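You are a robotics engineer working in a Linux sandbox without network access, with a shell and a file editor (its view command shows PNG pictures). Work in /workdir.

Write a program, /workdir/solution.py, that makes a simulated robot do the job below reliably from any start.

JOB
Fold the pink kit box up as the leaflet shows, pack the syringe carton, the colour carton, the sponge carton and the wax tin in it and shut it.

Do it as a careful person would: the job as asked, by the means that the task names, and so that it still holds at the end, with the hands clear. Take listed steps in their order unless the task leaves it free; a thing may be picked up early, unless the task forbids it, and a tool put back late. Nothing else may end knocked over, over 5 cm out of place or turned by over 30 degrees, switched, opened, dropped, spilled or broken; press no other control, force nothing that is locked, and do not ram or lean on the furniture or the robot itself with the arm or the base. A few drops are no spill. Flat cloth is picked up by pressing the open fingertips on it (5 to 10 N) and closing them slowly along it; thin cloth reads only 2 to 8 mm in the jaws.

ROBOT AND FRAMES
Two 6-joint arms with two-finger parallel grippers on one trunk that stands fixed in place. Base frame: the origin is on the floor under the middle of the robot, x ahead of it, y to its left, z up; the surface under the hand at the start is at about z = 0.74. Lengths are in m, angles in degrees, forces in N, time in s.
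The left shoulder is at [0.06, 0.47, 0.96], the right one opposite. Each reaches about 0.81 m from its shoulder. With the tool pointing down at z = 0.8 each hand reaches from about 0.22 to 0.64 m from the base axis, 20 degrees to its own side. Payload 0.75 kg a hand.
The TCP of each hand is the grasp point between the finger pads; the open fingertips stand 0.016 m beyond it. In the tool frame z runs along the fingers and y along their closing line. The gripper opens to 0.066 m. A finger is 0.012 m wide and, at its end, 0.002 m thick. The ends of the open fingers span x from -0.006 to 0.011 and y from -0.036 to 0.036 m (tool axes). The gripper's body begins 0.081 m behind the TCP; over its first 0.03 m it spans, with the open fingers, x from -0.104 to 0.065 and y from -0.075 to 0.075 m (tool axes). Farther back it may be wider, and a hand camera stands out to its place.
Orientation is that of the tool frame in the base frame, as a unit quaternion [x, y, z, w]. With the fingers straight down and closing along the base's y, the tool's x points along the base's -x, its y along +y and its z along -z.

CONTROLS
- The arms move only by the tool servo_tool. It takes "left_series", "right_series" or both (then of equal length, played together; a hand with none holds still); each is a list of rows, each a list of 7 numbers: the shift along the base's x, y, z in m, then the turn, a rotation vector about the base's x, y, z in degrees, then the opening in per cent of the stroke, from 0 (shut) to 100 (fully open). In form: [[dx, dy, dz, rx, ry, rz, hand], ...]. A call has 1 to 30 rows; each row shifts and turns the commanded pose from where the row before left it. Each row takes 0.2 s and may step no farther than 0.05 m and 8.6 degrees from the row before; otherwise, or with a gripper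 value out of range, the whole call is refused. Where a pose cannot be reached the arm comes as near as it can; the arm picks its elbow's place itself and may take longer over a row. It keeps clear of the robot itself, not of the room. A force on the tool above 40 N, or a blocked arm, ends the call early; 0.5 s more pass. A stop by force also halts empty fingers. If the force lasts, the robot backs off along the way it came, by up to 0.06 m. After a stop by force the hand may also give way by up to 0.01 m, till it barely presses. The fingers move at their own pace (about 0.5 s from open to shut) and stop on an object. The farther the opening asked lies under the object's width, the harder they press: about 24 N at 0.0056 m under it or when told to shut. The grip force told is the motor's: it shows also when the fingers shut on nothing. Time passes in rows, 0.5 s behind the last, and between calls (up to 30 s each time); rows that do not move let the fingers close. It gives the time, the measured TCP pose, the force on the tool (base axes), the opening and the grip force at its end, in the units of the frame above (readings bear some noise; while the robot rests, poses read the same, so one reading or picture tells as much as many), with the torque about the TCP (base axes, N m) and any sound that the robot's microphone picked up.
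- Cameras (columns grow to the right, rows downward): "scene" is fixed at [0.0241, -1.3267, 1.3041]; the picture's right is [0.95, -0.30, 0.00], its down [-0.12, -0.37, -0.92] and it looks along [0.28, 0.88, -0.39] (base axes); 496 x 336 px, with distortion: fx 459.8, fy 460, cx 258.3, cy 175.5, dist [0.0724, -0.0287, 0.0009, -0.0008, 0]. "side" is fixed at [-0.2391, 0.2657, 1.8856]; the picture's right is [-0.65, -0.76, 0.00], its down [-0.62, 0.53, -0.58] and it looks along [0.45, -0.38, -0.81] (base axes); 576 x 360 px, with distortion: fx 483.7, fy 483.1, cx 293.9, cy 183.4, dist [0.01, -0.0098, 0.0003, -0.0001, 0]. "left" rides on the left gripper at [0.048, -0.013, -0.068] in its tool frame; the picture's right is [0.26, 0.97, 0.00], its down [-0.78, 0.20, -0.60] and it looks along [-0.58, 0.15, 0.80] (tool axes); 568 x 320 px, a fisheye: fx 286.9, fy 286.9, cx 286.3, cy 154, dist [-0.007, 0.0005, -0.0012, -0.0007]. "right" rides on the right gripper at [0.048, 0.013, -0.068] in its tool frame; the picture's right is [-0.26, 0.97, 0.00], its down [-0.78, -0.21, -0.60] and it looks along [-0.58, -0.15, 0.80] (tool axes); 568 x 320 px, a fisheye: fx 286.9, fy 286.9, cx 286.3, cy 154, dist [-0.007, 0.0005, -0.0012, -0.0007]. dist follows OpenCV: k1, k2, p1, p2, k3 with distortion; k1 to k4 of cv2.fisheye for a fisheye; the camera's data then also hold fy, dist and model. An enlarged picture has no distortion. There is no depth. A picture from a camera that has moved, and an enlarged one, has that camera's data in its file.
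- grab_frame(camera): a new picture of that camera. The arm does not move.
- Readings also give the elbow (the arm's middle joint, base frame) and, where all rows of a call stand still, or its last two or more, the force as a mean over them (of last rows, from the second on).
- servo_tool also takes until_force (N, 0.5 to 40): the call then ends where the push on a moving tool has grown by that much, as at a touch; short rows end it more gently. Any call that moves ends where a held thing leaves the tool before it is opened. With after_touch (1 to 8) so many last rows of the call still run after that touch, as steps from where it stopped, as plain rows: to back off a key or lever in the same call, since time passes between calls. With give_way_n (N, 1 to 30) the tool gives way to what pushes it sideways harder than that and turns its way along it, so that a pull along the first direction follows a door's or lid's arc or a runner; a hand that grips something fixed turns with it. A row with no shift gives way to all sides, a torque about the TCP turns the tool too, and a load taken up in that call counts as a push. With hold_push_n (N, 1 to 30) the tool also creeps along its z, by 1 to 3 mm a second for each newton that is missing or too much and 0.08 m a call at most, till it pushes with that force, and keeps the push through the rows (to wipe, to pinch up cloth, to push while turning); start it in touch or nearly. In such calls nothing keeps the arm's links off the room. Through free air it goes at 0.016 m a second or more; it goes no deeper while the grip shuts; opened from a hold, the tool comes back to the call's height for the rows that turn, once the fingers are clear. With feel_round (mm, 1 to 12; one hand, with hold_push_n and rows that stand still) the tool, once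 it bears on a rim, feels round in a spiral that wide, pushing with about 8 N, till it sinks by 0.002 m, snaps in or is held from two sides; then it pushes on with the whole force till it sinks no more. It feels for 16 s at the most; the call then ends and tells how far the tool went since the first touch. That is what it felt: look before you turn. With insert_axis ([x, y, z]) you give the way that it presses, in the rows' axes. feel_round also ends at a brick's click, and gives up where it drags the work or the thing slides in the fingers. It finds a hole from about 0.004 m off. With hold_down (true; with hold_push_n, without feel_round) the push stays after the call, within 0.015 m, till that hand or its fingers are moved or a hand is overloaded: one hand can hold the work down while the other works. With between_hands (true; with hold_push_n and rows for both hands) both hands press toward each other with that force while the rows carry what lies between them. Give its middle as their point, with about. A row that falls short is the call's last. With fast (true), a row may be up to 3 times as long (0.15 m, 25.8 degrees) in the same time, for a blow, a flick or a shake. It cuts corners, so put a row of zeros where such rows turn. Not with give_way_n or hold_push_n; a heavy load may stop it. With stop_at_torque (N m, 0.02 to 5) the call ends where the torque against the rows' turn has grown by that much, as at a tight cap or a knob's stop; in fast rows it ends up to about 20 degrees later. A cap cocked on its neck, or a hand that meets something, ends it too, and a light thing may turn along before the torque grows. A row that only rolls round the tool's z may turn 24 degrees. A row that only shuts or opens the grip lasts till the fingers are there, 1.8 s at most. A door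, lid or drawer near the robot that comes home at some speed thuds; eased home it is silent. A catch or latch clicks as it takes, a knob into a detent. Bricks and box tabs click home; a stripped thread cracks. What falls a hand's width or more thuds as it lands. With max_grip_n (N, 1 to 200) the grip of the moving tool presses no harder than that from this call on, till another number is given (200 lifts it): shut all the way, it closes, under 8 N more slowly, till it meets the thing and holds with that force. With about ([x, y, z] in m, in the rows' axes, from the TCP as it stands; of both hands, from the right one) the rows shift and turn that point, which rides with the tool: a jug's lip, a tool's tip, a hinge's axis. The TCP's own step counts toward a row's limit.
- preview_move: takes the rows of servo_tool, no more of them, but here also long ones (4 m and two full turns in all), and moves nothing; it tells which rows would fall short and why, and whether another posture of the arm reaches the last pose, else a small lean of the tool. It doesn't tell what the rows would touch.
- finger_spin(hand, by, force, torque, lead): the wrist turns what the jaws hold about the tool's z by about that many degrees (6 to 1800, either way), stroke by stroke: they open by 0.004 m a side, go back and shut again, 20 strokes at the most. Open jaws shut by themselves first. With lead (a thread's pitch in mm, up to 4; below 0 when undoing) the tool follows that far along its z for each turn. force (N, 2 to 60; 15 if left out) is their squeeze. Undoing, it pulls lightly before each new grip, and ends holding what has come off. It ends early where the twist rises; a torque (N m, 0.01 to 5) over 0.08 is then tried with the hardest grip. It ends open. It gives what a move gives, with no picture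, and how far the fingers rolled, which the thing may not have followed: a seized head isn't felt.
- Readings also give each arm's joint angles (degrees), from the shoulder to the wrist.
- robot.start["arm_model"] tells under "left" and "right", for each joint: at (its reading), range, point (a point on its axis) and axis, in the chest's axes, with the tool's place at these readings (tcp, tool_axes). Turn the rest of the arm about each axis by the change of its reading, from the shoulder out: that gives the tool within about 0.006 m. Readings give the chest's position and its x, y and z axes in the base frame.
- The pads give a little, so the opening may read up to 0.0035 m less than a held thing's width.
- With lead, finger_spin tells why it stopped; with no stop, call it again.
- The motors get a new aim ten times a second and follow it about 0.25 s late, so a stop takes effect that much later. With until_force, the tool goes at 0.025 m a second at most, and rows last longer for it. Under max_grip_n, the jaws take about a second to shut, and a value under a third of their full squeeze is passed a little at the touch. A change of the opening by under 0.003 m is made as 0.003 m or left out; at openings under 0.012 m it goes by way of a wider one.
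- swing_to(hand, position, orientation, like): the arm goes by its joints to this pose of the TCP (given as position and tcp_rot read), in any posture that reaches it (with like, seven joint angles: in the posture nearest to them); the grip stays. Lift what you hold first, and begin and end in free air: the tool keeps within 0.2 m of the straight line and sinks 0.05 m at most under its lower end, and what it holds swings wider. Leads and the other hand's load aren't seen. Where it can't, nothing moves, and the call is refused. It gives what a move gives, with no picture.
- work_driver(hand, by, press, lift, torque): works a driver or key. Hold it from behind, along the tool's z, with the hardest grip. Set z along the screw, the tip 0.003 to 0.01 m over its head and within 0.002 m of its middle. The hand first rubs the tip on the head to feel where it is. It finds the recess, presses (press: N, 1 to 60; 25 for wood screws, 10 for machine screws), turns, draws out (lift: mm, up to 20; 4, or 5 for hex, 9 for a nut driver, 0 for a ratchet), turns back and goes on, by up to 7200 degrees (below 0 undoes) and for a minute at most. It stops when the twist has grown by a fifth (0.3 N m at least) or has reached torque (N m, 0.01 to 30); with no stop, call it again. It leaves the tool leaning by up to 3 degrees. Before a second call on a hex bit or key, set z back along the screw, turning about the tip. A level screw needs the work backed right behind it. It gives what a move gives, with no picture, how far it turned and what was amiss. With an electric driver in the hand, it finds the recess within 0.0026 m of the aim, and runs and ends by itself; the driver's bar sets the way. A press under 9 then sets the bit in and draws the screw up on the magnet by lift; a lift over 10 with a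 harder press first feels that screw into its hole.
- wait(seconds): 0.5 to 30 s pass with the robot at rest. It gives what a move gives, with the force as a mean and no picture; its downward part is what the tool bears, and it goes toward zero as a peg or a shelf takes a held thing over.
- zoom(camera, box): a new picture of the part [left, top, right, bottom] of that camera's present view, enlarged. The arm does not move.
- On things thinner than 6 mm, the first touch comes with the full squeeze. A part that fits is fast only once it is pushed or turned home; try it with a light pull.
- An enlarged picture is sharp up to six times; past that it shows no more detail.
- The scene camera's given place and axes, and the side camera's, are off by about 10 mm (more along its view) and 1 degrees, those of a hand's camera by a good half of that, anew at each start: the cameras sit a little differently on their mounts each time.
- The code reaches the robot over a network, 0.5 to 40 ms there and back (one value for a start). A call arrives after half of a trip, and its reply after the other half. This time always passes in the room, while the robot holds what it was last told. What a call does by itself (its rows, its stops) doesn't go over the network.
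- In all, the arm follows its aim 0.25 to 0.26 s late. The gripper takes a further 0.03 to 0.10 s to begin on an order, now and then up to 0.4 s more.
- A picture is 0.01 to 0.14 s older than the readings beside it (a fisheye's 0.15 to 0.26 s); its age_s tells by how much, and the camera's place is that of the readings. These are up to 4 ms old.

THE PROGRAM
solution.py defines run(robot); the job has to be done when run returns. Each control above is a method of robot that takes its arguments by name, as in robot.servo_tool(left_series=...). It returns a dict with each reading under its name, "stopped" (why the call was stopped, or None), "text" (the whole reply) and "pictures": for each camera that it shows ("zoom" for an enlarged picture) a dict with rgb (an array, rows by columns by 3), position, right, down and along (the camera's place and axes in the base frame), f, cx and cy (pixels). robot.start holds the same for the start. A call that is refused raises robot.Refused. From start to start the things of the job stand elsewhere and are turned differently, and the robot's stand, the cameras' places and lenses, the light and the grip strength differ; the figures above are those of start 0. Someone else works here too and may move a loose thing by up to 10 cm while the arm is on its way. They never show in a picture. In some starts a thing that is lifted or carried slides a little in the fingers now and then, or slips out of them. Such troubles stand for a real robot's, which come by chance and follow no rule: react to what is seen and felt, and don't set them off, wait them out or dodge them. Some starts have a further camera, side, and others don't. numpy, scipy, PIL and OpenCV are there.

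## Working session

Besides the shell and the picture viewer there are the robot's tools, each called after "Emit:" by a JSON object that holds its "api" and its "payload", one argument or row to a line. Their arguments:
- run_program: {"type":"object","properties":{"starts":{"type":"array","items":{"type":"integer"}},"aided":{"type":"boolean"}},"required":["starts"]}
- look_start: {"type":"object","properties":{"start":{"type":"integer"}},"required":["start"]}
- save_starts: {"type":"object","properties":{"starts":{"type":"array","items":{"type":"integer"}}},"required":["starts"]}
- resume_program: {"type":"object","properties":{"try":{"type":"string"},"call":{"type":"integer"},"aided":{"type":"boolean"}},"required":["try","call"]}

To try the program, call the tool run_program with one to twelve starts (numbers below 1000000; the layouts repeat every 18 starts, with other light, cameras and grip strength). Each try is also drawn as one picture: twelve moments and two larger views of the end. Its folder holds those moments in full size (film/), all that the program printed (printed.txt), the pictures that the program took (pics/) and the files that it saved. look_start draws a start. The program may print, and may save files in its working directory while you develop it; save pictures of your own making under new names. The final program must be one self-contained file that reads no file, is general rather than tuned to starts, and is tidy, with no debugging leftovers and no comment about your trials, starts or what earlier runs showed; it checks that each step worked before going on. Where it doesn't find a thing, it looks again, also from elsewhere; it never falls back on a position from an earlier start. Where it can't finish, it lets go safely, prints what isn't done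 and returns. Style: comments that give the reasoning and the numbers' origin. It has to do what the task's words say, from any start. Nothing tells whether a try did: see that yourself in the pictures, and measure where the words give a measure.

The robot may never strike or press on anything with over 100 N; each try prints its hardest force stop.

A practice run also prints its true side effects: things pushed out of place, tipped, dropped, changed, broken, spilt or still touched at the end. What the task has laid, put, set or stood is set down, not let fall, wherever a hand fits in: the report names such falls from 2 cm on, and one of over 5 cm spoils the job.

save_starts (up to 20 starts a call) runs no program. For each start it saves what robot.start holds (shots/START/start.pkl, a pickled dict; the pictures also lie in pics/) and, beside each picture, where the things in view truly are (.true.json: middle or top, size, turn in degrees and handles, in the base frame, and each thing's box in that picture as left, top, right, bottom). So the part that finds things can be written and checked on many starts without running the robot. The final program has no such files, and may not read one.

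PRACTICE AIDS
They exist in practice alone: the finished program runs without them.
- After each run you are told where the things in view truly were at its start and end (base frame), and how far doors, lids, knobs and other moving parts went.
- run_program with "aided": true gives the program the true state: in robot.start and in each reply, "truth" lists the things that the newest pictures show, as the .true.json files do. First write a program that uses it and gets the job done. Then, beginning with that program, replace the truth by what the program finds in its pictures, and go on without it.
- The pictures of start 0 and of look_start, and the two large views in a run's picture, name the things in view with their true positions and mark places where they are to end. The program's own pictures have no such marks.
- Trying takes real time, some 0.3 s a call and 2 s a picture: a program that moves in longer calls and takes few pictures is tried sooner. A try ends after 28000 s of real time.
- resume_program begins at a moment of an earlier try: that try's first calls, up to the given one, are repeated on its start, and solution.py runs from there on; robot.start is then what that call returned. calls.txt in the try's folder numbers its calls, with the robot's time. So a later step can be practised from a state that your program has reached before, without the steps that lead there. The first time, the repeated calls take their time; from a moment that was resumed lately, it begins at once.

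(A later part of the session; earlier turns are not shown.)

```bash
cd /workdir; cat src/h_fold.py
```

```text
# ----------------------------------------------------------------------------------------- folding

def set_left_by(angle):
    """The angle that a crease keeps after 30 s at a larger one; the law was measured on this card."""
    return 0.632 * (angle - 10) + 1


def overfold_for(kept):
    return (kept - 1) / 0.632 + 10


LYING = 15  # below this angle the cameras cannot tell a panel from one that lies on the table


class Compass:
    """One hand raising a panel the way a pair of compasses draws an arc.

    One fingertip, the needle, holds the parent panel down at some distance from the crease. The
    other takes the panel by its free edge, and follows that edge's arc as the hand leans about the
    needle and the jaws close. Points here are (distance beyond the crease, height).
    """

    def __init__(self, name, length, along, yaw):
        i = INDEX[name]
        self.name, self.length, self.yaw = name, length, yaw
        self.away, self.tangent = AWAY[i], -AXIS[i]
        self.origin = self.away * (self.away @ PIVOT[i]) + abs(self.tangent) * along
        self.needle = 1 if (rot(Z, yaw) @ Y) @ self.away < 0 else -1

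    def pose(self, distance, lean, width, z=CARD):
        return hand(self.origin - self.away * distance + z * Z, self.yaw, lean, heading(-self.away), self.needle, width)

    def edge(self, distance, angle):
        """From the needle to the lower corner of the panel's free edge."""
        return self.length * unit(angle) + CARD / 2 * unit(angle - 90) + (distance, -CARD / 2)

    def width(self, distance, lean, angle):
        """The opening at which the other finger touches the panel: its edge, or its face."""
        if angle < lean + 84:
            edge = self.edge(distance, angle)
            return edge @ unit(lean) - 0.1 * max(0, edge @ unit(lean + 90))  # the pad is 6 degrees askew
        normal = unit(angle - 90)
        return (CARD / 2 + normal @ (distance, -CARD / 2)) / max(unit(lean) @ normal, 0.05)

    def plan(self, start, end):
        """The needle's distance, and rows of (lean, opening, angle) as far as one go can take it."""
        flat = start < LYING
        # On a flat panel the other tip stands on the table, one thickness of card below the needle.
        lean = -2.6 if flat else float(np.clip(start - 52, -1, 20))
        # The open jaws leave 5 mm of play beside the edge.
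        distance = max(d for d in np.arange(5, 42, 0.5) if self.width(d, lean, start) < OPEN - 4.8)
        held_at = self.edge(distance, start) @ unit(lean + 90)
        # Beyond 27 degrees the needle slips under a flat panel's grip. The edge may slide along the
        # pad only from a steep start: that drags at the needle, which then pierces if it leans more.
        may_slide = start >= 44
        steepest = 27 if flat else 32 if may_slide else 38
        rows = [(lean, self.width(distance, lean, start), start)]
        for angle in np.arange(start + 1, end + 0.1):
            edge = self.edge(distance, angle)
            sticking = heading(edge) - np.degrees(np.arcsin(min(1, held_at / norm(edge))))
            if sticking > steepest and not may_slide:
                break
            lean = min(steepest, max(lean, sticking, angle - 65), lean + 1)
            # Below 12 mm the jaws move by way of a wider opening, which would stab the card.
            if self.width(distance, lean, angle) < (14.5 if may_slide else 36):
                break
            rows.append((lean, self.width(distance, lean, angle), angle))
        return distance, np.array(rows)

    def needs(self, arm):
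        flat, middle, steep = (self.plan(start, 0)[0] for start in (0, 30, 60))
        return [(arm, self.pose(flat, -3, OPEN), -21 * Z), (arm, self.pose(flat, 27, 50), -21 * Z),
                (arm, self.pose(flat, -3, OPEN, 75), NO_PUSH), (arm, self.pose(middle, 38, 45), -13 * Z),
                (arm, self.pose(steep, 32, 15), -16 * Z),
                (arm, self.pose(middle, 38, OPEN) @ shift(0, 0, -20), NO_PUSH)]


def spaced(rows, count):
    return rows[np.round(np.linspace(0, len(rows) - 1, count)).astype(int)]


def ear_pose(box, name, angle, gap=0.0):
    """Tool pose and opening with the outer fingertip behind an ear that stands at an angle.

    The tip pushes 15 mm from the ear's end and low down: pushed at its top, the ear would bend the
    side instead. The hand leans away from the box, and the jaws close across it.
    """
    i = INDEX[name]
    su, sv = np.sign(PIVOT[i, :2])
    angles = box.angles.copy()
    angles[PARENT[i]], angles[i] = min(90, angles[PARENT[i]] + 3), angle
    F = panel_frames(angles)[i]
    point = apply(F, (su * 102, sv * (abs(CORNERS[i][:, 1]).max() - 15), 0))
    point[2] = np.clip(point[2], 11, 14)
    opening = float(min(np.clip(40 - 0.3 * angle, 26, 50) + gap, OPEN))
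    R = rot(Y, -su * np.clip((angle - 70) / 4, 0, 15)) @ hand((0, 0, 0), -90, 28, 90 * sv)[:3, :3]
    end = grid([-1.35, 8.5], np.sign(R[0, 1] * su) * (opening / 2 + np.array([0, 2.1])), [16]).reshape(-1, 3)
    ahead = ((end - end.mean(0)) @ R.T @ F[:3, 2]).max() + gap
    return frame(R, point - R @ end.mean(0) - ahead * F[:3, 2] * (1, 1, 0) / norm(F[:2, 2])), opening


def scoop_pose(v, z, lean, opening=OPEN):
    """The left hand before the middle of the front wall, with its lower fingertip at (v, z)."""
    return hand((0, v, z), 0, lean, 90, 1, opening)


def fork_pose(wall, slope, opening=CARD):
    """The left hand along the inner wall, 12 mm from its crease, for these angles to the table."""
    tip = FRONT_CREASE + 53.8 * unit(wall + 1) + 12 * unit(slope) + CARD / 2 * unit(slope - 90)
    return scoop_pose(*tip, 90 - slope, opening)


def rolling_pose(wall, top, inner, along, lean, gap):
    """The left hand's pose and opening for these angles of the front's three creases.

    Its upper fingertip is on the inner wall, `along` from its crease. Its lower one is behind the
    front wall's outer face by `gap`.
    """
    slope = wall + top + inner
    upper = 47.1 * unit(wall) + 6.7 * unit(wall + top) + along * unit(slope) + CARD / 2 * unit(slope - 90)
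    opening = (gap + CARD / 2 - upper @ unit(wall - 90)) / (unit(-lean) @ unit(wall - 90))
    return hand((ROLL_AT, *(FRONT_CREASE + upper)), 0, lean, 90, -1, opening), opening


def pinch_pose(opening):
    """The left hand low astride the upright front wall, its outer finger on the wall."""
    return hand((ROLL_AT, 78.1, 18), 0, 0, 90, 1, opening)


def front_pin(u):
    """Where the right hand holds the base: in line with a push at u, or the box would turn."""
    return hand((u * 0.9, -15, 0), -90, 25, -90)


FRONT_CREASE = np.array([76.6, CARD / 2])
ROLL_AT, PRESS_AT = 54, -57  # u of the two hands on the front wall: over its tabs, clear of each other
# The arguments of rolling_pose as the inner wall is rolled over, and the force (v, z) that creases
# of about 0.28 N m ask for. The wall stays some degrees short of upright while the inner wall
# passes over the ears: pushed in by the wall, they would jam it.
ROLLING = ((60, 6, 80, 37, 46, 10, -2, -1), (72, 9, 96, 37, 32, 3, -2, -3), (80, 11, 108, 37, 18, 0, -1, -4),
           (84, 11, 118, 38, 8, 0, 0, -4), (87, 12, 128, 39, 3, 0, 0, -4), (89, 13, 136, 41, 0, 0, 0, -4))
INNER_WALL = Compass('inner wall', 44, 0, 0)
EAR_GAP = 21  # the top of a side at 78 degrees stands out by 10 mm; the finger must pass it
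EAR_PIN = {'back': hand((0, 55, 0), 0, 30, 90), 'front': hand((0, -45, 0), 0, 30, -90)}
WALL_PRESS = hand((PRESS_AT, 72, 0), 90, 20, 180)


class Folder(Mover):
    """The leaflet's steps up to the wings and the flap."""

    def needle_share(self, arm, compass):
        """What part of the downward force the needle bears, by the moment about the TCP."""
        R = self.box.pose[:3, :3]
        moment, force = 1000 * arm.reading('moment') @ R, arm.reading('wrist_force') @ R
        return 0.5 + (moment @ compass.tangent + 16 * force @ compass.away) / max(force[2], 8) / max(arm.width, 20)

    def draw_arc(self, arm, compass, end, seconds):
        """One go of the compass from the panel's present angle. Returns the angle reached."""
        box, name = self.box, compass.name
        start = max(box[name], 0)
        distance, rows = compass.plan(start, end)
        lean, force = (-3.0, 20) if start < LYING else (rows[0, 0], 17 if start < 45 else 13)
        self.hover(arm, compass.pose(distance, lean, OPEN, 28 + compass.length * unit(min(start, 90))[1]), OPEN)
        if abs(box[name] - start) > 4:
            return None
        if start >= LYING:
            self.work(arm, compass.pose(distance - 4, lean, OPEN, 11))
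        arm.finger = compass.needle
        self.press(arm, lambda z: compass.pose(distance, lean, OPEN, z), force,
                   sideways=-(4 if start < LYING else 2) * compass.away)
        reached = (self.lift_edge if start < LYING else self.push_edge)(arm, compass, distance, rows, lean, force)
        self.rig.wait(seconds)
        self.release(arm)
        leave = box.pose @ compass.pose(distance + 15, min(rows[-1, 0], 25), OPEN, 62)
        arm.reach([arm.pose @ shift(0, 0, -20), leave], OPEN)
        return reached

    def lift_edge(self, arm, compass, distance, rows, lean, force):
        """Lifts a flat panel by the friction on its cut edge."""
        def stand():
            # The robot presses no deeper while the jaws shut, so the force must settle beforehand.
            self.work(arm, [compass.pose(distance, lean, OPEN - 2)] * 5, **holding(force))

        # Both tips have to be down, the needle bearing the most; that changes within half a degree.
        stand()
        for way, tries in ((-1, 5), (1, 6)):
            for _ in range(tries):
                if (self.needle_share(arm, compass) - 0.7) * way > 0:
                    break
                lean += 0.5 * way
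                stand()
        self.work(arm, [compass.pose(distance, lean, OPEN - k) for k in (2, 3, 4, 5, 5, 5, 5)], 30,
                  max_grip_n=14, **holding(force))
        # Friction barely matches the crease at 15 to 30 degrees; pauses there let the crease give.
        # Later the grip is eased, or it would draw the leaning needle along.
        reached = 0
        for part, grip in zip(np.split(spaced(rows, 18), (6, 9, 12)), (14, 14, 13, 10)):
            self.work(arm, [compass.pose(distance, tilt + lean + 2.6, width) for tilt, width, _ in part],
                      max_grip_n=grip, **holding(force, 15))
            if arm.width < 35:
                break
            reached = part[-1, 2]
            self.rig.wait(12)
        return reached

    def push_edge(self, arm, compass, distance, rows, lean, force):
        """Takes a raised panel farther."""
        start = rows[0, 2]
        path = np.r_[np.linspace((lean, OPEN, start), rows[0], 4)[[1, 2, 3, 3]],
                     spaced(rows, min(36, len(rows) // 3 + 2))]
        # The pads give by about 1.5 mm. A shallow panel is lifted by friction, which takes more.
        squeeze, limit = (4.5, 10) if start < 22 else (1.5, 15)
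        # A leaning tip pierces the card from about 25 N, so it presses less as the lean grows.
        for low, high, most in ((-5, 20, force), (20, 33, 13), (33, 46, 9)):
            part = path[(low <= path[:, 0]) & (path[:, 0] < high)]
            poses = [compass.pose(distance, tilt, width) for tilt, width, _ in part]
            if poses and self.work(arm, poses, part[:, 1] - squeeze, (1 - most) * Z, step=50, turn=8,
                                   max_grip_n=limit, **holding(most, part[-1, 0])):
                break
        return rows[-1, 2]

    def raise_panel(self, compass, least, aim, most):
        """Overfolds a panel until it stays at `least` or more, aiming at `aim`, never past `most`."""
        box, name, arm = self.box, compass.name, self.right
        end = overfold_for(aim)
        for _ in range(14):
            if box[name] >= least:
                return
            self.ensure(compass.needs(arm))
            self.park(self.left)
            start = box[name]
            reached = self.draw_arc(arm, compass, min(end, most), 10 if start < 27 else 30)
            if reached is None:
                continue
            box.expect(name, max(start, set_left_by(reached) - 4), 12)
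            # Folded this far, a side presses its ears on the flat walls, which splays them.
            for ear in (NAMES[i] for i in np.flatnonzero(PARENT == INDEX[name]) if reached > 140):
                box.expect(ear, min(box[ear], -10), 12)
            self.observe(arm, name, within=2.5 if reached > 110 else 6)
            # From a shallow start the needle slides up to the crease, and the go falls short.
            if reached > min(end, most) - 2 and start > 55:
                end += np.clip((aim - box[name]) / 0.632, 0, 14)
        if box[name] < least - 4:
            raise Trouble('the %s stays at %.0f degrees' % (name, box[name]))

    def fold_sides(self):
        """Leaflet, step 2. The window is narrow: the inner wall must pass between the sides, and
        a side that leans outward lifts its ears into the front wall's fold.
        """
        # Each go shifts the blank toward the needle, so the far side first takes it off the leaflet.
        for name in ('far side', 'near side'):
            self.raise_panel(Compass(name, 46.7, 0, 90), 85, 91, 160)

    def ear_needs(self):
        needs = [(self.left, EAR_PIN['back'], -20 * Z), (self.right, EAR_PIN['front'], -20 * Z)]
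        for end, part, angle in itertools.product(('near', 'far'), ('back', 'front'), (-14, 60, 160)):
            M, _ = ear_pose(STANDING, '%s %s ear' % (end, part), angle, EAR_GAP * (angle < 0))
            needs.append((self.right if part == 'back' else self.left, M, NO_PUSH))
        return needs

    def pin(self, arm, M, force, lean):
        """Holds the base down with shut fingers, so that the other hand can push the box."""
        self.hover(arm, shift(0, 0, 75) @ M, OPEN)
        arm.reach(self.box.pose @ shift(0, 0, 60) @ M, 0)
        self.press(arm, lambda z: shift(0, 0, z + 1) @ M, force, lean)

    def sweep_ear(self, arm, name, end):
        box = self.box
        start = box[name]
        M, opening = ear_pose(box, name, start, EAR_GAP)
        self.hover(arm, shift(0, 0, 60) @ M, opening)
        arm.reach(box.pose @ ear_pose(box, name, start, EAR_GAP)[0], step=15, within=2.5)
        poses, openings = zip(*(ear_pose(box, name, a) for a in np.linspace(start, end, int((end - start) / 8) + 2)))
        stopped = self.work(arm, poses, openings)
        for _ in range(0 if stopped else 3):
            arm.make_up()
        self.rig.wait(30)
        back = [ear_pose(box, name, a)[0] for a in np.linspace(end, set_left_by(end) - 22, 8)]
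        arm.trim = np.zeros(3)
        self.work(arm, back)
        arm.reach(box.pose @ shift(0, 0, 60) @ back[-1])

    def fold_ears(self):
        """Leaflet, step 3. The front ears must not stand in the way of the inner wall, and the back
        ears not in the way of the back wall.
        """
        box = self.box
        for part, arm, least, aim in (('back', self.right, 88, 94), ('front', self.left, 84, 88)):
            names = [name for name in ('near %s ear' % part, 'far %s ear' % part) if box[name] < least]
            if not names:
                continue
            self.ensure(self.ear_needs() + self.front_needs())
            self.park(arm)
            self.pin(self.other(arm), EAR_PIN[part], 18, 30)
            for name in names:
                end = overfold_for(aim) - 3
                self.observe(arm, name)
                for _ in range(4):
                    self.sweep_ear(arm, name, end)
                    box.expect(name, set_left_by(end) - 3, 12)
                    self.observe(arm, name)
                    if box[name] >= least:
                        break
                    end = min(end + np.clip((aim - box[name]) / 0.632, 0, 12), 172)
                if box[name] < least - 5:
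                    raise Trouble('the %s stays at %.0f degrees' % (name, box[name]))
            self.lift_off(self.other(arm))

    def front_needs(self):
        left, right = self.left, self.right
        return INNER_WALL.needs(left)[:3] + [
            (left, scoop_pose(183, 4, 45), NO_PUSH), (left, scoop_pose(77, 42, 58), -8 * Y),
            (left, fork_pose(0, 112), -8 * Z), (left, fork_pose(55, 108), -5 * Y),
            (left, rolling_pose(*ROLLING[3][:6])[0], -9 * Z), (left, pinch_pose(10), -9 * Z),
            (right, front_pin(0), -19 * Z), (right, front_pin(ROLL_AT), -19 * Z),
            (right, shift(0, 0, 50) @ WALL_PRESS, -30 * Z), (right, shift(0, 0, 90) @ WALL_PRESS, NO_PUSH)]

    def front_locked(self):
        """Unless its tabs hold it, the front wall springs back to 60 degrees or so."""
        return self.box['front wall'] > 82 and self.box['wall top'] + self.box['inner wall'] > 160

    def observe_front(self, wall, top, inner, doubt, top_doubt):
        """The wall's top is too narrow to be measured well, so its angle is mostly taken as given."""
        self.box.expect('front wall', wall, doubt)
        self.box.expect('wall top', top, top_doubt)
        self.box.expect('inner wall', inner, doubt)
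        self.observe(self.left, 'front wall', within=4)

    def crease_inner_wall(self):
        """Bends the inner wall's own crease beforehand, and leaves the front wall half raised.

        Of two fresh creases in a row the first takes all the bend, and the tabs would then strike
        the base short of their slots. Pressed on the table, the first one is spared.
        """
        box, left = self.box, self.left
        if box['front wall'] < 8:
            # The edge of a flat panel has to be lifted before a finger goes under it.
            self.park(self.right)
            box.expect('inner wall', 0, 0.5)
            self.draw_arc(left, INNER_WALL, 90, 1)
            box.expect('inner wall', 12, 4)
        self.pin(self.right, front_pin(0), 17, 25)
        self.hover(left, scoop_pose(185, 55, 45), OPEN)
        left.finger = 1
        left.reach(box.pose @ scoop_pose(184, 3.5, 45), within=1)
        self.work(left, [scoop_pose(170, 3.5, 45), scoop_pose(160, 7, 45), fork_pose(35, 45, OPEN)], push=(0, -2, 2),
                  step=6)
        widths = np.linspace(OPEN, CARD, 9)[1:]
        self.work(left, [fork_pose(35, 45, width) for width in widths], widths)
        left.finger = 0
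        left.grip(0)
        if left.width > 1:
            self.work(left, [fork_pose(20, 55), fork_pose(0, 65)], push=-8 * Z, step=6, turn=4)
            self.work(left, [fork_pose(0, slope) for slope in (80, 95, 112)], turn=4)
            self.rig.wait(20)
            self.work(left, [fork_pose(10, 105), fork_pose(30, 105), fork_pose(55, 108)], push=(0, -3, 2), step=6)
            self.rig.wait(10)
            self.work(left, [fork_pose(42, 98), fork_pose(28, 88)], push=NO_PUSH, step=6)
            expected = (28, 2, 56)
        else:
            expected = (10, 0, 9)
        left.grip(30, rows=3)
        left.reach(left.pose @ shift(0, 0, -55), step=12)
        self.observe_front(*expected, 12, 2)

    def stand_front_wall(self):
        """Gets the lower finger under the half raised wall, and pushes it 41 mm from its crease."""
        box, left = self.box, self.left
        if not self.right.load.any():
            self.pin(self.right, front_pin(0), 17, 25)
        self.hover(left, scoop_pose(185, 65, 45), OPEN)
        left.finger = 1
        left.reach(box.pose @ scoop_pose(125, 5, 45), step=12)
        way = [scoop_pose(*(FRONT_CREASE + 41 * unit(a) + CARD / 2 * unit(a - 90)), lean)
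               for a, lean in ((33, 48), (50, 52), (65, 56), (80, 58), (92, 58))]
        if not self.work(left, way, push=-5 * Y, step=6):
            left.make_up()
            self.rig.wait(25)
        left.trim = np.zeros(3)
        self.work(left, [scoop_pose(100, 36, 55), scoop_pose(118, 32, 52), scoop_pose(180, 82, 50)], push=NO_PUSH,
                  step=10)
        left.finger = 0
        self.observe_front(48, box['wall top'], box['inner wall'], 10, 2)

    def raise_front(self):
        """Leaflet, step 4."""
        box = self.box
        for _ in range(6):
            creased = box['wall top'] + box['inner wall'] > 35
            if creased and box['front wall'] > 40:
                break
            if not self.right.load.any():
                self.ensure(self.front_needs())
            if creased:
                self.stand_front_wall()
            else:
                self.crease_inner_wall()
        else:
            raise Trouble('the front wall stays at %.0f degrees' % box['front wall'])
        if self.right.load.any():
            self.lift_off(self.right)

    def roll_front(self):
        """Leaflet, step 5: the left hand rolls the inner wall over the ears and pinches it to the
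        front wall; the right hand presses on their top until the tabs click into their slots.
        """
        box, left, right = self.box, self.left, self.right
        if self.front_locked():
            return box.lock_front()
        self.ensure(self.front_needs())
        self.park(left)
        self.pin(right, front_pin(ROLL_AT), 17, 25)
        wall, top, inner = box['front wall'], box['wall top'], box['inner wall']
        rows = [(a, *((b, c) if b + c > top + inner else (top, inner)), *rest)
                for a, b, c, *rest in ROLLING if a > min(wall, 80)]
        M, opening = rolling_pose(wall, top, inner - 18, 37, rows[0][4], 16)
        self.hover(left, shift(0, 0, 50) @ M, OPEN)
        left.finger = -1
        left.reach(box.pose @ M, opening, within=2)
        for row in rows:
            M, opening = rolling_pose(*row[:6])
            if self.work(left, M, [opening - 1.5], (0, *row[6:]), step=6, turn=4):
                raise Trouble('the inner wall jammed')
            left.make_up(0)
        left.finger = 0
        for _ in range(4):
            # The pinch must be low to have leverage, and the jaws only slide down while they are slack.
            self.work(left, [pinch_pose(24)] * 3, 24, -3 * Z)
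            for _ in range(4):
                if left.miss[2] < -1.5:
                    left.make_up(3)
            self.work(left, [pinch_pose(w) for w in (20, 16, 12, 10, 10, 10, 10)], [18, 13] + [0] * 5, NO_PUSH)
            if left.width < 10.5:  # three layers of card
                break
        left.goal, left.trim = left.pose, np.zeros(3)
        left.grip(0, 12)  # eased, so that the inner wall can slide down
        for name, angle in (('front wall', 90), ('wall top', 60), ('inner wall', 120)):
            box.expect(name, angle, 1)
        self.lift_off(right, 40)
        right.reach(box.pose @ hand((-20, -60, 100), 0, 25, -110))
        caught = any(self.press_tabs(v) for v in (0, 1.5, -1.5))
        right.reach(box.pose @ shift(-25, -120, 110) @ WALL_PRESS)
        self.park(right)
        left.grip(30)
        self.lift_off(left)
        self.observe_front(*((90, 88, 92, 3, 3) if caught else (54, 32, 78, 20, 8)))
        if not self.front_locked():
            raise Trouble('the tabs of the inner wall did not catch')
        box.lock_front()

    def press_tabs(self, v):
        """Presses on the ridge of the pinched front wall. Tells whether both tabs clicked."""
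        box, right, clicks = self.box, self.right, self.rig.clicks
        right.reach(box.pose @ shift(0, -90, 100) @ WALL_PRESS)
        box.update(right.look())
        # The left forearm passes overhead, so the right hand comes and goes low, over the box.
        low = [shift(0, v - 30, 70) @ WALL_PRESS, shift(0, v, 65) @ WALL_PRESS]
        right.reach(box.pose @ low)
        right.reach(box.pose @ shift(0, v, 59) @ WALL_PRESS, within=1)
        for z, force in ((54, 6), (53, 12), (52, 18), (51, 23), (50, 26), (49, 29), (48, 31), (48, 33)):
            stopped = self.work(right, [shift(0, v, z) @ WALL_PRESS] * 3, push=-force * Z)
            if force > 20 and not stopped and self.rig.clicks == clicks:
                self.rig.wait(10)  # the creases creep, which saves force: the robot stops at 40 N
            slid_off = apply(right.pose, TIP)[2] < 44
            if stopped or slid_off or self.rig.clicks > clicks + 1:
                break
        if self.rig.clicks > clicks + 1:
            # The slots now hold the inner wall, and without the pinch it goes all the way down.
            box.expect('wall top', 88, 3)
            box.expect('inner wall', 92, 3)
            self.left.grip(30)
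            self.work(right, [shift(0, v + 1, 49) @ WALL_PRESS] * 4, push=-28 * Z)
            self.rig.wait(20)
        self.unload(right)
        right.reach([shift(0, 0, 62 - apply(right.pose, TIP)[2]) @ right.pose, box.pose @ low[0]])
        return self.rig.clicks > clicks + 1

    def fold_wings(self):
        """Leaflet, step 6. The wings must pass inside the sides. The flap is left springy: it is
        its pressure on the front wall that keeps the lid shut.
        """
        for name in ('far wing', 'near wing'):
            self.raise_panel(Compass(name, 39, -205, 90), 91, 97, 170)
        self.raise_panel(Compass('flap', 37.5, 0, 0), 52, 61, 115)


STANDING = Box()
STANDING.angles[[INDEX['near side'], INDEX['far side']]] = 90
```

```bash
cd /workdir; cat src/a_geometry.py src/b_blank.py
```

```text
"""Folds the pink kit box as its leaflet shows, packs the four things in it and shuts it.

Lengths are in mm, angles in degrees, forces in N. The world frame is the base frame with z = 0 on
the table top. The box frame has its origin under the middle of the box's base, u across the box
away from the robot, v toward the front wall (the robot's left) and z up.

The arms are read several degrees wrong, so the program first calibrates them on the flat blank,
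whose outline is known, and from then on follows the box and every crease with the hand cameras.
"""
import copy
import itertools
import re
from contextlib import suppress
from functools import cached_property

import cv2
import numpy as np
from scipy.ndimage import map_coordinates
from scipy.optimize import least_squares
from scipy.spatial import cKDTree
from scipy.spatial.transform import Rotation

X, Y, Z = np.eye(3)
inv, norm = np.linalg.inv, np.linalg.norm
TABLE = 740.0  # height of the table top in the base frame, from the task


class Trouble(Exception):
    """A step did not work out. It is tried again from what the cameras then show."""


# ---------------------------------------------------------------------------------------- geometry

def unit(deg):
    return np.stack([np.cos(np.radians(deg)), np.sin(np.radians(deg))], -1)


def heading(v):
    return np.degrees(np.arctan2(v[..., 1], v[..., 0]))


def wrap(deg, period=360):
    return (deg + period / 2) % period - period / 2


def rot(axis, deg):
    """Rotation about an axis; deg may be an array."""
    v = np.multiply.outer(np.radians(deg), axis)
    return Rotation.from_rotvec(v.reshape(-1, 3)).as_matrix().reshape(v.shape[:-1] + (3, 3))


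def frame(R=np.eye(3), p=(0, 0, 0)):
    p = np.asarray(p, float)
    M = np.zeros(np.broadcast_shapes(R.shape[:-2], p.shape[:-1]) + (4, 4))
    M[..., :3, :3], M[..., :3, 3], M[..., 3, 3] = R, p, 1
    return M


def shift(x, y, z):
    return frame(p=(x, y, z))


def planar(x, y, yaw):
    return frame(rot(Z, yaw), np.stack([x, y, np.zeros_like(x)], -1))


def apply(M, P):
    return np.einsum('...ij,...j->...i', M[..., :3, :3], np.asarray(P, float)) + M[..., :3, 3]


def twist(x):
    return frame(Rotation.from_rotvec(x[3:6], degrees=True).as_matrix(), x[:3])


def untwist(M):
    return np.r_[M[:3, 3], Rotation.from_matrix(M[:3, :3]).as_rotvec(degrees=True)]


def grid(*axes):
    return np.stack(np.meshgrid(*axes, indexing='ij'), -1)


# -------------------------------------------------------------------------------------- kinematics

# Joint axes and link offsets as in robot.start['arm_model']; the last link ends at the TCP.
SHOULDER = {'left': np.array([60.0, 470, 220]), 'right': np.array([60.0, -470, 220])}
CHAIN = ((Z, (0, 0, 0)), (Y, (0, 0, 0)), (Y, (59.6, 0, 300)),
         (Z, (0, 0, 200)), (Y, (0, 0, 100)), (Z, (0, 0, 199.7)))
DOWN = np.diag([-1.0, 1, -1])   # fingers straight down, closing along y
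TIP = np.array([3.6, 0, 16])    # middle of the fingers' ends in the tool frame
OPEN = 66.0


def links(side, q):
    M, out = frame(p=SHOULDER[side]), []
    for (axis, offset), angle in zip(CHAIN, np.moveaxis(q, -1, 0)):
        M = M @ frame(rot(axis, angle), offset)
        out.append(M)
    return out


def forward(side, q):
    return links(side, q)[-1]


def wrist(side, M):
    """The wrist's centre, from the shoulder."""
    return apply(M, (0, 0, -199.7)) - SHOULDER[side]


def joints(side, M):
    """Elbow-up inverse kinematics of one pose or many; out of reach, the arm is stretched."""
    w = wrist(side, M)
    upper, crook = np.hypot(59.6, 300), np.arctan2(59.6, 300)
    bend = np.arccos(np.clip(((w * w).sum(-1) - upper ** 2 - 300 ** 2) / (600 * upper), -1, 1))
    dip = (np.arctan2(norm(w[..., :2], axis=-1), w[..., 2])
           - np.arctan2(300 * np.sin(bend), upper + 300 * np.cos(bend)))
    q0, q1, q2 = heading(w), np.degrees(dip - crook), np.degrees(bend + crook)
    W = np.swapaxes(rot(Z, q0) @ rot(Y, q1 + q2), -1, -2) @ M[..., :3, :3]
    return np.stack([q0, q1, q2, heading(W[..., :, 2]),
                     np.degrees(np.arccos(np.clip(W[..., 2, 2], -1, 1))),
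                     heading(W[..., 2, :] * (-1, 1, 0))], -1)


def torques(side, q, point, force):
    """Joint torques (N m) that exert a force at a point of the tool."""
    chain = links(side, q)
    at = apply(chain[-1], point)
    return np.stack([(np.cross(at - M[..., :3, 3], force) * (M[..., :3, :3] @ axis)).sum(-1)
                     for M, (axis, _) in zip(chain, CHAIN)], -1) / 1000


def hand(tip, yaw=0, lean=0, toward=0, finger=0, width=0):
    """Tool pose with its fingertips at `tip`.

    At yaw 0 the jaws close along y and the camera looks along x. The hand leans by `lean` toward
    the heading `toward`. With finger = +-1, `tip` is the inner edge of the finger on the tool's
    +-y side, the jaws being `width` apart.
    """
    R = rot((*unit(toward + 90), 0), lean) @ rot(Z, yaw) @ DOWN
    return frame(R, np.asarray(tip, float) - R @ (TIP + Y * finger * width / 2))


# --------------------------------------------------------------------------------------- the blank

CARD = 3.0  # thickness; the creases hinge at half of it


def _mirrored(points):
    points = np.array(points, float)
    return np.r_[points, (points * (-1, 1))[::-1]]


def _panels():
    """name -> (parent, point on its crease, direction away from the parent, outline).

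    The numbers are the die-cut shape of the kit box, measured on pictures of the flat blank.
    """
    panels = {
        'base': (None, None, None, _mirrored([(91.6, 76.6), (91.6, -76.6)])),
        'front wall': ('base', (0, 76.6), (0, 1), _mirrored([(92.7, 123.7), (92.7, 81.5), (91.6, 76.6)])),
        'wall top': ('front wall', (0, 123.7), (0, 1), _mirrored([(88.3, 130.4), (88.7, 123.7)])),
        'inner wall': ('wall top', (0, 130.4), (0, 1), _mirrored(
            [(33, 174.4), (34.5, 177.4), (65.9, 177.4), (67.3, 174.4), (85.4, 174.4), (88.3, 130.4)])),
        'back wall': ('base', (0, -76.6), (0, -1), _mirrored([(91.6, -76.6), (91.6, -123.6)])),
        'lid': ('back wall', (0, -123.6), (0, -1), _mirrored([(87.9, -123.6), (87.9, -266.9)])),
        'flap': ('lid', (0, -266.9), (0, -1), _mirrored([(82.3, -266.9), (70.9, -304.4)]))}
    for end, s in (('far ', 1), ('near ', -1)):
        for name, parent, at, away, outline in (
                ('side', 'base', (91.6, 0), (1, 0),
                 [(91.6, 73.3), (138.3, 73.3), (138.3, -73.3), (91.6, -73.3)]),
                ('front ear', end + 'side', (115, 73.3), (0, 1),
                 [(94.6, 73.3), (94.6, 132.3), (126.2, 132.3), (136.4, 112.5), (136.4, 73.3)]),
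                ('back ear', end + 'side', (115, -73.3), (0, -1),
                 [(94.6, -73.3), (94.6, -126.6), (126.7, -126.6), (136.5, -106.4), (136.5, -73.3)]),
                ('wing', 'lid', (87, -195), (1, 0),
                 [(87.9, -128.8), (95, -130.4), (103.9, -136.3), (114.9, -149.8), (126.4, -171.3),
                  (126.4, -243.8), (87.9, -258.9)])):
            panels[end + name] = (parent, *(np.array(a, float) * (s, 1) for a in (at, away, outline)))
    return panels


PANELS = _panels()
NAMES = list(PANELS)    # parents come before their children; angles are arrays in this order
INDEX = {name: i for i, name in enumerate(NAMES)}
PARENT = np.array([0] + [INDEX[PANELS[n][0]] for n in NAMES[1:]])
PIVOT = np.array([(0, 0, 0)] + [(*PANELS[n][1], CARD / 2) for n in NAMES[1:]])
AWAY = np.array([(0, 0, 0)] + [(*PANELS[n][2], 0) for n in NAMES[1:]], float)
AXIS = np.cross(AWAY, Z)
CORNERS = [np.c_[PANELS[n][3], np.full(len(PANELS[n][3]), CARD / 2)] for n in NAMES]
# CARRIES[i, j]: folding crease i moves panel j.
CARRIES = np.linalg.matrix_power(np.eye(len(NAMES)) + np.eye(len(NAMES))[:, PARENT], 3) > 0
CARRIES[0] = False


def _flat_map():
    """Which panel covers each quarter millimetre of the flat blank (-1: none)."""
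    cover = np.full((1300, 2200), -1, np.int8)
    for i, corners in enumerate(CORNERS):
        cv2.fillPoly(cover, [np.round((corners[:, 1::-1] + (330, 160)) * 4).astype(np.int32)], i)
    return cover


FLAT = _flat_map()


def panel_at(P):
    i = np.clip(np.round((P[..., :2] + (160, 330)) * 4), 0, np.array(FLAT.shape) - 1).astype(int)
    return FLAT[i[..., 0], i[..., 1]]


def _rim_samples():
    """Points every 3 mm round each panel: panel, place, outward normal, and the panel beyond."""
    rows = []
    for i, corners in enumerate(CORNERS):
        after = np.roll(corners, -1, 0)
        sense = np.sign(np.cross(corners, after)[:, 2].sum())
        for a, b in zip(corners, after):
            count = int(norm(b - a) / 3)
            out = sense * np.cross(b - a, Z) / norm(b - a)
            rows += [(i, *(a + (b - a) * (k + 0.5) / count), *out) for k in range(count)]
    rows = np.array(rows)
    return rows[:, 0].astype(int), rows[:, 1:4], rows[:, 4:], panel_at(rows[:, 1:4] + 0.7 * rows[:, 4:])


RIM_PANEL, RIM_POINT, RIM_OUT, RIM_BEYOND = _rim_samples()
RIM_FOLD = (RIM_BEYOND == PARENT[RIM_PANEL]) & (RIM_PANEL > 0)
RIM_CUT = ~RIM_FOLD & ((RIM_BEYOND <= 0) | (PARENT[RIM_BEYOND] != RIM_PANEL))


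def panel_frames(angles):
    """For each panel, the motion that takes it from the flat blank to its folded place."""
    R = Rotation.from_rotvec(AXIS * np.asarray(angles)[:, None], degrees=True).as_matrix()
    F = frame(R, PIVOT - np.einsum('nij,nj->ni', R, PIVOT))
    for i in range(1, len(NAMES)):
        F[i] = F[PARENT[i]] @ F[i]
    return F


def first_hit(F, eye, P):
    """Where the rays from the eye through P first meet a face of card: 1 at P, inf for never."""
    G = inv(F)
    e, d = apply(G, eye)[:, None], (P - eye) @ np.swapaxes(G[:, :3, :3], 1, 2)
    nearest = np.full(len(P), np.inf)
    for face in (0, CARD):
        t = (face - e[..., 2]) / np.where(d[..., 2] == 0, 1e-9, d[..., 2])
        met = (t > 0) & (panel_at(e + d * t[..., None]) == np.arange(len(F))[:, None])
        nearest = np.minimum(nearest, np.where(met, t, np.inf).min(0))
    return nearest


def pink_edges(angles, eye):
    """The places where, seen from the eye, pink should border on something that is not pink.

    These are the outline against the table and both borders of the cut edges, which are black and
    white. Returns the panel, place, direction along the edge and direction from pink to not pink.
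    """
    F = panel_frames(angles)
    R = F[RIM_PANEL, :3, :3]
    P, out, up = apply(F[RIM_PANEL], RIM_POINT), np.einsum('nij,nj->ni', R, RIM_OUT), R[:, :, 2]
    along = np.cross(up, out)
    distance = norm(eye - P, axis=1, keepdims=True)
    sight = (eye - P) / distance
    tilt = (sight * up).sum(1)
    face = up * np.sign(tilt)[:, None]
    across = np.cross(along, sight)
    across /= norm(across, axis=1, keepdims=True)
    across *= np.sign((across * out).sum(1))[:, None]
    pixel = distance / 290
    cut_shows = CARD * (sight * out).sum(1) > 1.3 * pixel[:, 0]
    # A crease is part of the outline where both its panels lie to one side of the line of sight.
    parent_way = np.einsum('nij,nj->ni', F[PARENT[RIM_PANEL], :3, :3], RIM_OUT)
    silhouette = RIM_FOLD & ((across * parent_way).sum(1) < -0.05) & (abs(tilt) > 0.05)
    found = []
    for use, place, sense, backed in (
            (RIM_CUT & (abs(tilt) > 0.12) & ~cut_shows, P + face * CARD / 2, 1, False),
            (RIM_CUT & (abs(tilt) > 0.12) & cut_shows, P + face * CARD / 2, 1, None),
            (RIM_CUT & (abs(tilt) <= 0.12) & cut_shows, P + face * CARD / 2, 1, 'face'),
            (RIM_CUT & cut_shows, P - face * CARD / 2, -1, True),
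            (silhouette, P + across * CARD / 2, 1, False)):
        i = np.flatnonzero(use)
        keep = first_hit(F, eye, place[i]) > 1 - 4 / distance[i, 0]
        if backed is not None:
            beside = across[i] * pixel[i] * (-2.5 if backed == 'face' else 2.5)
            keep &= np.isfinite(first_hit(F, eye, place[i] + beside)) == bool(backed)
        i = i[keep]
        found.append((RIM_PANEL[i], place[i], along[i], sense * across[i]))
    return tuple(np.concatenate(part) for part in zip(*found))
```

```bash
cd /workdir; cat src/c_vision.py; cat src/[a-y]*.py | awk 'length>120{print NR": "length}' | head -20
```

```text
# ---------------------------------------------------------------------------------------- pictures

class View:
    """A picture of a hand's fisheye camera, with the arm's readings at that moment."""

    def __init__(self, picture, arm):
        self.arm, self.q, self.width = arm, arm.q, arm.width
        self.rgb = picture['rgb']
        self.f = np.array([picture['f'], picture.get('fy', picture['f'])])
        self.centre = np.array([picture['cx'], picture['cy']])
        self.lens = np.r_[picture['dist'][3::-1], 1]
        self.size = np.array(self.rgb.shape[1::-1])

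    @cached_property
    def smooth(self):
        """The picture without its grain, and brightened if it is darker than the usual."""
        smooth = cv2.GaussianBlur(self.rgb.astype(np.float32), (0, 0), 0.8)
        return smooth * np.float32(np.clip(175 / np.percentile(smooth.max(2), 88), 1, 2))

    @cached_property
    def pink(self):
        """Red minus green is high on the card, lit or shaded, and about 0 on all else near it."""
        return self.smooth[..., 0] - self.smooth[..., 1]

    @property
    def pose(self):
        """The camera in the world, by the arm's present calibration."""
        return forward(self.arm.side, self.q + self.arm.offset) @ self.arm.mount

    def project(self, P):
        """Pixels of points given in the camera's frame."""
        r = norm(P[..., :2], axis=-1) + 1e-9
        angle = np.minimum(np.arctan2(r, P[..., 2]), 1.5)
        return P[..., :2] * (angle * np.polyval(self.lens, angle ** 2) / r)[..., None] * self.f + self.centre

    def rays(self, pixels):
        """Directions of pixels in the world."""
        p = (pixels - self.centre) / self.f
        angle = r = norm(p, axis=-1, keepdims=True) + 1e-9
        for _ in range(5):
            angle = r / np.polyval(self.lens, angle ** 2)
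        return np.concatenate([p / r * np.sin(angle), np.cos(angle)], -1) @ self.pose[:3, :3].T

    @cached_property
    def blind(self):
        """The hand's own fingers, by their shape, and whatever else is black and broad."""
        black = (self.smooth.max(2) < 50) & (np.ptp(self.smooth, axis=2) < 22)
        mask = cv2.morphologyEx(np.uint8(black), cv2.MORPH_OPEN, np.ones((7, 7)))
        to_camera = inv(self.arm.mount)
        for s in (-1, 1):
            # Sections of a finger: height above its end, and its extent along the tool's x.
            sections = np.array([[(x, s * (self.width / 2 + y), 16 - h)
                                  for x in xs for y in (0, 2.1 + 0.44 * min(h, 58))]
                                 for h, *xs in ((0, 8.5, -1.35), (40, 17, -16), (52, 28, -20),
                                                (62, 30, -24), (80, 24, -26))])
            for a, b in zip(sections, sections[1:]):
                for k in (0, 0.25, 0.5, 0.75):
                    piece = self.project(apply(to_camera, np.r_[a + (b - a) * k, a + (b - a) * (k + 0.25)]))
                    cv2.fillConvexPoly(mask, cv2.convexHull(piece.astype(np.int32)), 1)
        mask = cv2.dilate(mask, np.ones((9, 9)))
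        mask[:3] = mask[-3:] = mask[:, :3] = mask[:, -3:] = 1
        return mask > 0

    def hidden(self, pixels):
        i = np.clip(np.round(pixels), 0, self.size - 1).astype(int)
        return self.blind[i[..., 1], i[..., 0]]

    def colours_at(self, P):
        """The colours at points of the world (an array of rows), and where they are not seen."""
        pixels = self.project(apply(inv(self.pose), P)).astype(np.float32)
        return cv2.remap(self.smooth, pixels, None, cv2.INTER_LINEAR), self.hidden(pixels)

    def edge_normals(self, C, P, along, across):
        """Pixels and normals of model edges, and how many pixels a shift of 1 mm moves them."""
        pixels = self.project(apply(C, P))
        J = np.stack([self.project(apply(C, P + 0.1 * e)) - pixels for e in (X, Y, Z)], -1) * 10
        normals = np.einsum('nij,nj->ni', J, along)[:, ::-1] * (1, -1)
        normals /= norm(normals, axis=1, keepdims=True) + 1e-9
        gain = np.einsum('ni,nij->nj', normals, J)
        sense = np.sign((gain * across).sum(1))[:, None]
        return pixels, normals * sense, gain * sense


def find_steps(channel, pixels, normals, reach):
    """Offset (px) and height of the best downward step of a channel along each normal."""
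    span = np.ceil(np.max(reach, initial=1)) + 1.5
    k = np.arange(-span, span + 0.1, 0.5)
    at = pixels[:, None] + normals[:, None] * k[:, None]
    profile = map_coordinates(channel, [at[..., 1], at[..., 0]], order=1, mode='nearest')
    fall, k = profile[:, :-4] - profile[:, 4:], k[2:-2]
    near = k / np.reshape(reach, (-1, 1))
    j = (fall * np.exp(-0.5 * near ** 2) * (abs(near) <= 1))[:, 1:-1].argmax(1) + 1
    a, b, c = (fall[np.arange(len(j)), j + d] for d in (-1, 0, 1))
    return k[j] + 0.25 * np.clip((a - c) / np.minimum(a - 2 * b + c, -1e-6), -2, 2), b


def robust_step(A, offsets, weights, x, sigma, scale):
    """Gauss-Newton step of x (prior 0 +- sigma) that explains the offsets, outliers apart."""
    step = np.zeros(len(x))
    for widen in (4, 2, 1, 1):
        w = weights / (1 + ((offsets - A @ step) / (scale * widen)) ** 2)
        information = A.T @ (A * w[:, None])
        step = np.linalg.solve(information + np.diag(sigma ** -2.0), A.T @ (w * offsets) - x / sigma ** 2)
    return step, information


def remount(mount, x):
    """The camera's pose on the hand if the hand seems moved by x (shifts, turns about the lens)."""
    lens = frame(p=mount[:3, 3])
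    return lens @ inv(twist(x)) @ inv(lens) @ mount


def fit_mount(views):
    """The camera's true place on the hand, from the outline of the open fingers in its pictures.

    Returns the pose in the tool frame and the information matrix of that fit.
    """
    view, model = views[0], []
    dark = -np.mean([v.smooth.mean(2) for v in views], 0)
    for s in (-1, 1):
        # A finger's end, and the two long edges that bound it as the camera sees it.
        a, b = np.array([(8.5, s * view.width / 2, 16), (-1.35, s * view.width / 2, 16)])
        for start, way, length, out in ((a + (0, s * 2.1, 0), (0.2, s * 0.44, -1), 25, (0, s, 0.3)),
                                        (a - 0.7 * X, -X, 8, Z), (b, (-0.36, s * 0.1, -1), 35, -X)):
            model += [(start + np.multiply(way, k), way, out) for k in np.linspace(1, length, 12)]
    P, along, across = np.swapaxes(np.array(model, float), 0, 1)
    x, sigma = np.zeros(6), np.array([5, 5, 5, 1.0, 1, 1])
    lever = P - view.arm.mount[:3, 3]
    for reach in (30, 20, 14, 10, 5, 3, 3):
        mount = remount(view.arm.mount, x)
        pixels, normals, gain = view.edge_normals(inv(mount), P, along, across)
        offsets, height = find_steps(dark, pixels, normals, reach)
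        A = np.c_[gain, np.radians(np.cross(lever, gain))]
        step, information = robust_step(A, offsets, (height > 15) * 4.0, x, sigma, reach / 8)
        x += step
    if (abs(offsets) < 1).sum() < 0.6 * len(P):
        raise Trouble('the %s hand does not make out its fingers' % view.arm.side)
    return mount, information + np.diag(sigma ** -2.0)


# ------------------------------------------------------------------------------- following the box

LEAST_STEP = 8  # of red minus green over 2 px; the card's edges give 15 to 35, the grain 2 or 3


class Fit:
    """The folded model fitted to the pink edges in one picture.

    `sigma` tells how far the box's pose (shifts, turns) and each crease may be from the guess.
    Panels that `skip` marks are left out.
    """

    def __init__(self, view, pose, angles, sigma, skip=None):
        x, to_camera = np.zeros(len(sigma)), inv(view.pose)
        for widest in (24, 16, 10, 6, 4, 3, 3):
            C = to_camera @ pose @ twist(x[:6])
            F = panel_frames(angles + x[6:])
            panel, P, along, across = pink_edges(angles + x[6:], inv(C)[:3, 3])
            pixels, normals, gain = view.edge_normals(C, P, along, across)
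            use = ~view.hidden(pixels) & (True if skip is None else ~skip[panel])
            panel, P, pixels, normals, gain = (a[use] for a in (panel, P, pixels, normals, gain))
            swing = np.cross(np.einsum('nij,nj->ni', F[:, :3, :3], AXIS), P[:, None] - apply(F, PIVOT))
            A = np.c_[gain, np.radians(np.cross(P, gain)),
                      np.radians((swing * gain[:, None]).sum(2)) * CARRIES[:, panel].T]
            reach = np.minimum(2.5 + 2.5 * norm(A * sigma, axis=1), widest)
            offsets, height = find_steps(view.pink, pixels, normals, reach)
            seen = (height > LEAST_STEP) & ~view.hidden(pixels + normals * offsets[:, None])
            # The model is good to about 0.5 mm, so near edges count for no more than far ones.
            noise = np.hypot(0.7, 0.5 * norm(gain, axis=1))
            step, self.information = robust_step(A, offsets, seen / noise ** 2, x, sigma, noise * reach / 5)
            x += step
        self.pose, self.angles = pose @ twist(x[:6]), angles + x[6:]
        self.sigma = np.sqrt(np.diag(inv(self.information + np.diag(sigma ** -2.0))))
        self.expected = np.bincount(panel, minlength=len(NAMES))
        self.found = np.bincount(panel, seen & (abs(offsets - A @ step) < 1.3 * noise), len(NAMES))
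        self.share = self.found.sum() / (self.expected.sum() + 20)


def scan_crease(view, pose, angles, i, choices, skip):
    """How well each of the angles in `choices` for crease i accounts for the edges in the picture."""
    C, angles, scores = inv(view.pose) @ pose, angles.copy(), []
    for angles[i] in choices:
        panel, P, along, across = pink_edges(angles, inv(C)[:3, 3])
        pixels, normals, gain = view.edge_normals(C, P, along, across)
        use = ~view.hidden(pixels) & ~skip[panel]
        _, height = find_steps(view.pink, pixels[use], normals[use], 1 + norm(gain[use], axis=1))
        scores.append((np.clip(height / LEAST_STEP - 0.5, 0, 1) - 0.4).sum())
    return np.array(scores)


def pinkness(colours):
    """1 for the card, -1 for the grey table, the wooden floor and white paper."""
    return np.clip(((colours[..., 0] - colours[..., 1]) / (colours.sum(-1) + 30) - 0.07) / 0.02, -1, 1)


def search_box(views, angles, guess, shifts, turns):
    """The pose near a guess at which the box's silhouette best covers the pink on the table."""
    cell, half = 4, 100
    reach = half + shifts // cell
    k = np.arange(-reach, reach + 1) * cell
    floor = apply(guess, grid(k, k, [0])[:, :, 0])
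    turns = np.arange(-turns, turns + 1, 3)
    score = np.zeros((len(turns),) + (2 * (reach - half) + 1,) * 2)
    for view in views:
        colours, hidden = view.colours_at(floor)
        evidence = np.float32(pinkness(colours) * ~hidden)
        eye = apply(inv(guess), view.pose[:3, 3])
        for layer, turn in zip(score, turns):
            shape = np.zeros((2 * half + 1,) * 2, np.float32)
            for M, corners in zip(frame(rot(Z, turn)) @ panel_frames(angles), CORNERS):
                P = apply(M, corners)
                P = eye + (P - eye) * (eye[2] / np.maximum(eye[2] - P[:, 2:], 20))
                cv2.fillPoly(shape, [np.round(P[:, 1::-1] / cell + half).astype(np.int32)], 1)
            # Only a band along the silhouette counts: a wide pink surface then scores nothing.
            band = np.ones((13, 13))
            layer += cv2.matchTemplate(evidence, 2 * shape - cv2.dilate(shape, band) - cv2.erode(shape, band),
                                       cv2.TM_CCORR)
    t, i, j = np.unravel_index(score.argmax(), score.shape)
    return guess @ planar(k[half + i], k[half + j], turns[t])


class Box:
    """What is known of the box: its pose on the table and its creases' angles, with their doubts."""

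    def __init__(self):
        self.pose = None
        self.angles = np.zeros(len(NAMES))
        self.doubt = np.full(len(NAMES), 0.3)
        self.locked = np.zeros(len(NAMES), bool)

    def __getitem__(self, name):
        return self.angles[INDEX[name]]

    def expect(self, name, angle, doubt):
        """Notes the angle that a move should have left at a crease."""
        self.angles[INDEX[name]], self.doubt[INDEX[name]] = angle, doubt

    def lock_front(self):
        """With the tabs in their slots, the front holds itself, its ears and the sides square."""
        self.locked = CARRIES[INDEX['front wall']] | [n.endswith(('side', 'front ear')) for n in NAMES]
        self.angles[self.locked] = 90

    def points(self, name, P):
        """Where points of the flat blank's panel are now, in the box frame."""
        return apply(panel_frames(self.angles)[INDEX[name]], P)

    @property
    def corners(self):
        """All corners of all panels as they stand, in the box frame."""
        return np.concatenate([apply(M, P) for M, P in zip(panel_frames(self.angles), CORNERS)])

    @property
    def top(self):
        return self.corners[:, 2].max() + CARD

    def clearance(self, P):
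        """How far points in the world are from the card that stands up; flat card is no obstacle."""
        rim, P = apply(panel_frames(self.angles)[RIM_PANEL], RIM_POINT), apply(inv(self.pose), P)
        raised = np.r_[rim[rim[:, 2] > 7, :2], [(1e4, 0)]]
        return np.maximum(cKDTree(raised).query(P[..., :2])[0] - CARD, P[..., 2] - self.top)

    def update(self, view):
        """Corrects the pose and the angles by a picture. Tells whether the box was made out."""
        angles, doubt = self.angles.copy(), np.where(self.locked, 0, np.hypot(self.doubt, 0.3))
        loose = doubt > 4
        buried = self.locked & ['ear' in name for name in NAMES]
        skip = CARRIES[loose].any(0) | buried
        # The box may have slid; the height and tilts only take up the camera's small errors.
        sigma = np.r_[8, 8, 0.7, 0.25, 0.25, 2.5, np.clip(doubt, 0.3 + 0.02 * abs(angles) * ~self.locked, 4)]
        fit = Fit(view, self.pose, angles, sigma, skip)
        if fit.share < 0.7:
            again = Fit(view, search_box([view], angles, self.pose, 120, 30), angles, sigma, skip)
            if again.share > fit.share + 0.1:
                fit = again
        searched, vague = self.locked.copy(), np.zeros(len(NAMES))
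        for _ in range(2):
            # A panel whose edges are not where they should be is looked for as well.
            lost = (CARRIES @ fit.expected > 9) & (CARRIES @ (fit.found - 0.25 * fit.expected) < 0) & ~searched
            doubt[lost], sigma[6:][lost] = 16, 4
            angles, unknown = fit.angles.copy(), (loose | lost) & ~searched
            if not unknown.any():
                break
            for i in np.flatnonzero(unknown):
                unknown[i], searched[i] = False, True
                turns = np.arange(-3 * doubt[i], 3 * doubt[i] + 1, 2)
                scores = scan_crease(view, fit.pose, angles, i, self.angles[i] + turns,
                                     CARRIES[unknown].any(0) | buried)
                scores -= (turns / doubt[i]) ** 2
                angles[i] = self.angles[i] + turns[scores.argmax()]
                # Seen square on, a panel looks the same over a wide range; a clear peak is 12 wide.
                if not (CARRIES[i] & unknown).any():
                    vague[i] = max(0, np.ptp(turns[scores > scores.max() - 10]) - 12) / 2
            fit = Fit(view, fit.pose, angles, np.r_[2, 2, sigma[2:5], 0.7, sigma[6:]], buried)
        self.fit = fit
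        if fit.share < 0.55:
            return False
        self.pose = planar(*fit.pose[:2, 3], heading(fit.pose[:, 0]))
        # The points of an edge share their errors, so a fit is three times less sure than it seems.
        noise = vague + 3 * fit.sigma[6:] / np.sqrt(np.maximum(1 - (fit.sigma / sigma)[6:] ** 2, 1e-6))
        surplus = fit.found - 0.5 * fit.expected
        agrees = (CARRIES @ surplus > 0) | (surplus > 5)
        gain = agrees * doubt ** 2 / (doubt ** 2 + noise ** 2)
        self.angles += gain * (fit.angles - self.angles)
        missing = searched & ~agrees & (CARRIES @ fit.expected > 9)
        self.doubt = np.where(missing, np.minimum(1.4 * doubt, 30), doubt * np.sqrt(1 - gain))
        return True
732: 129
809: 121
1592: 121
```

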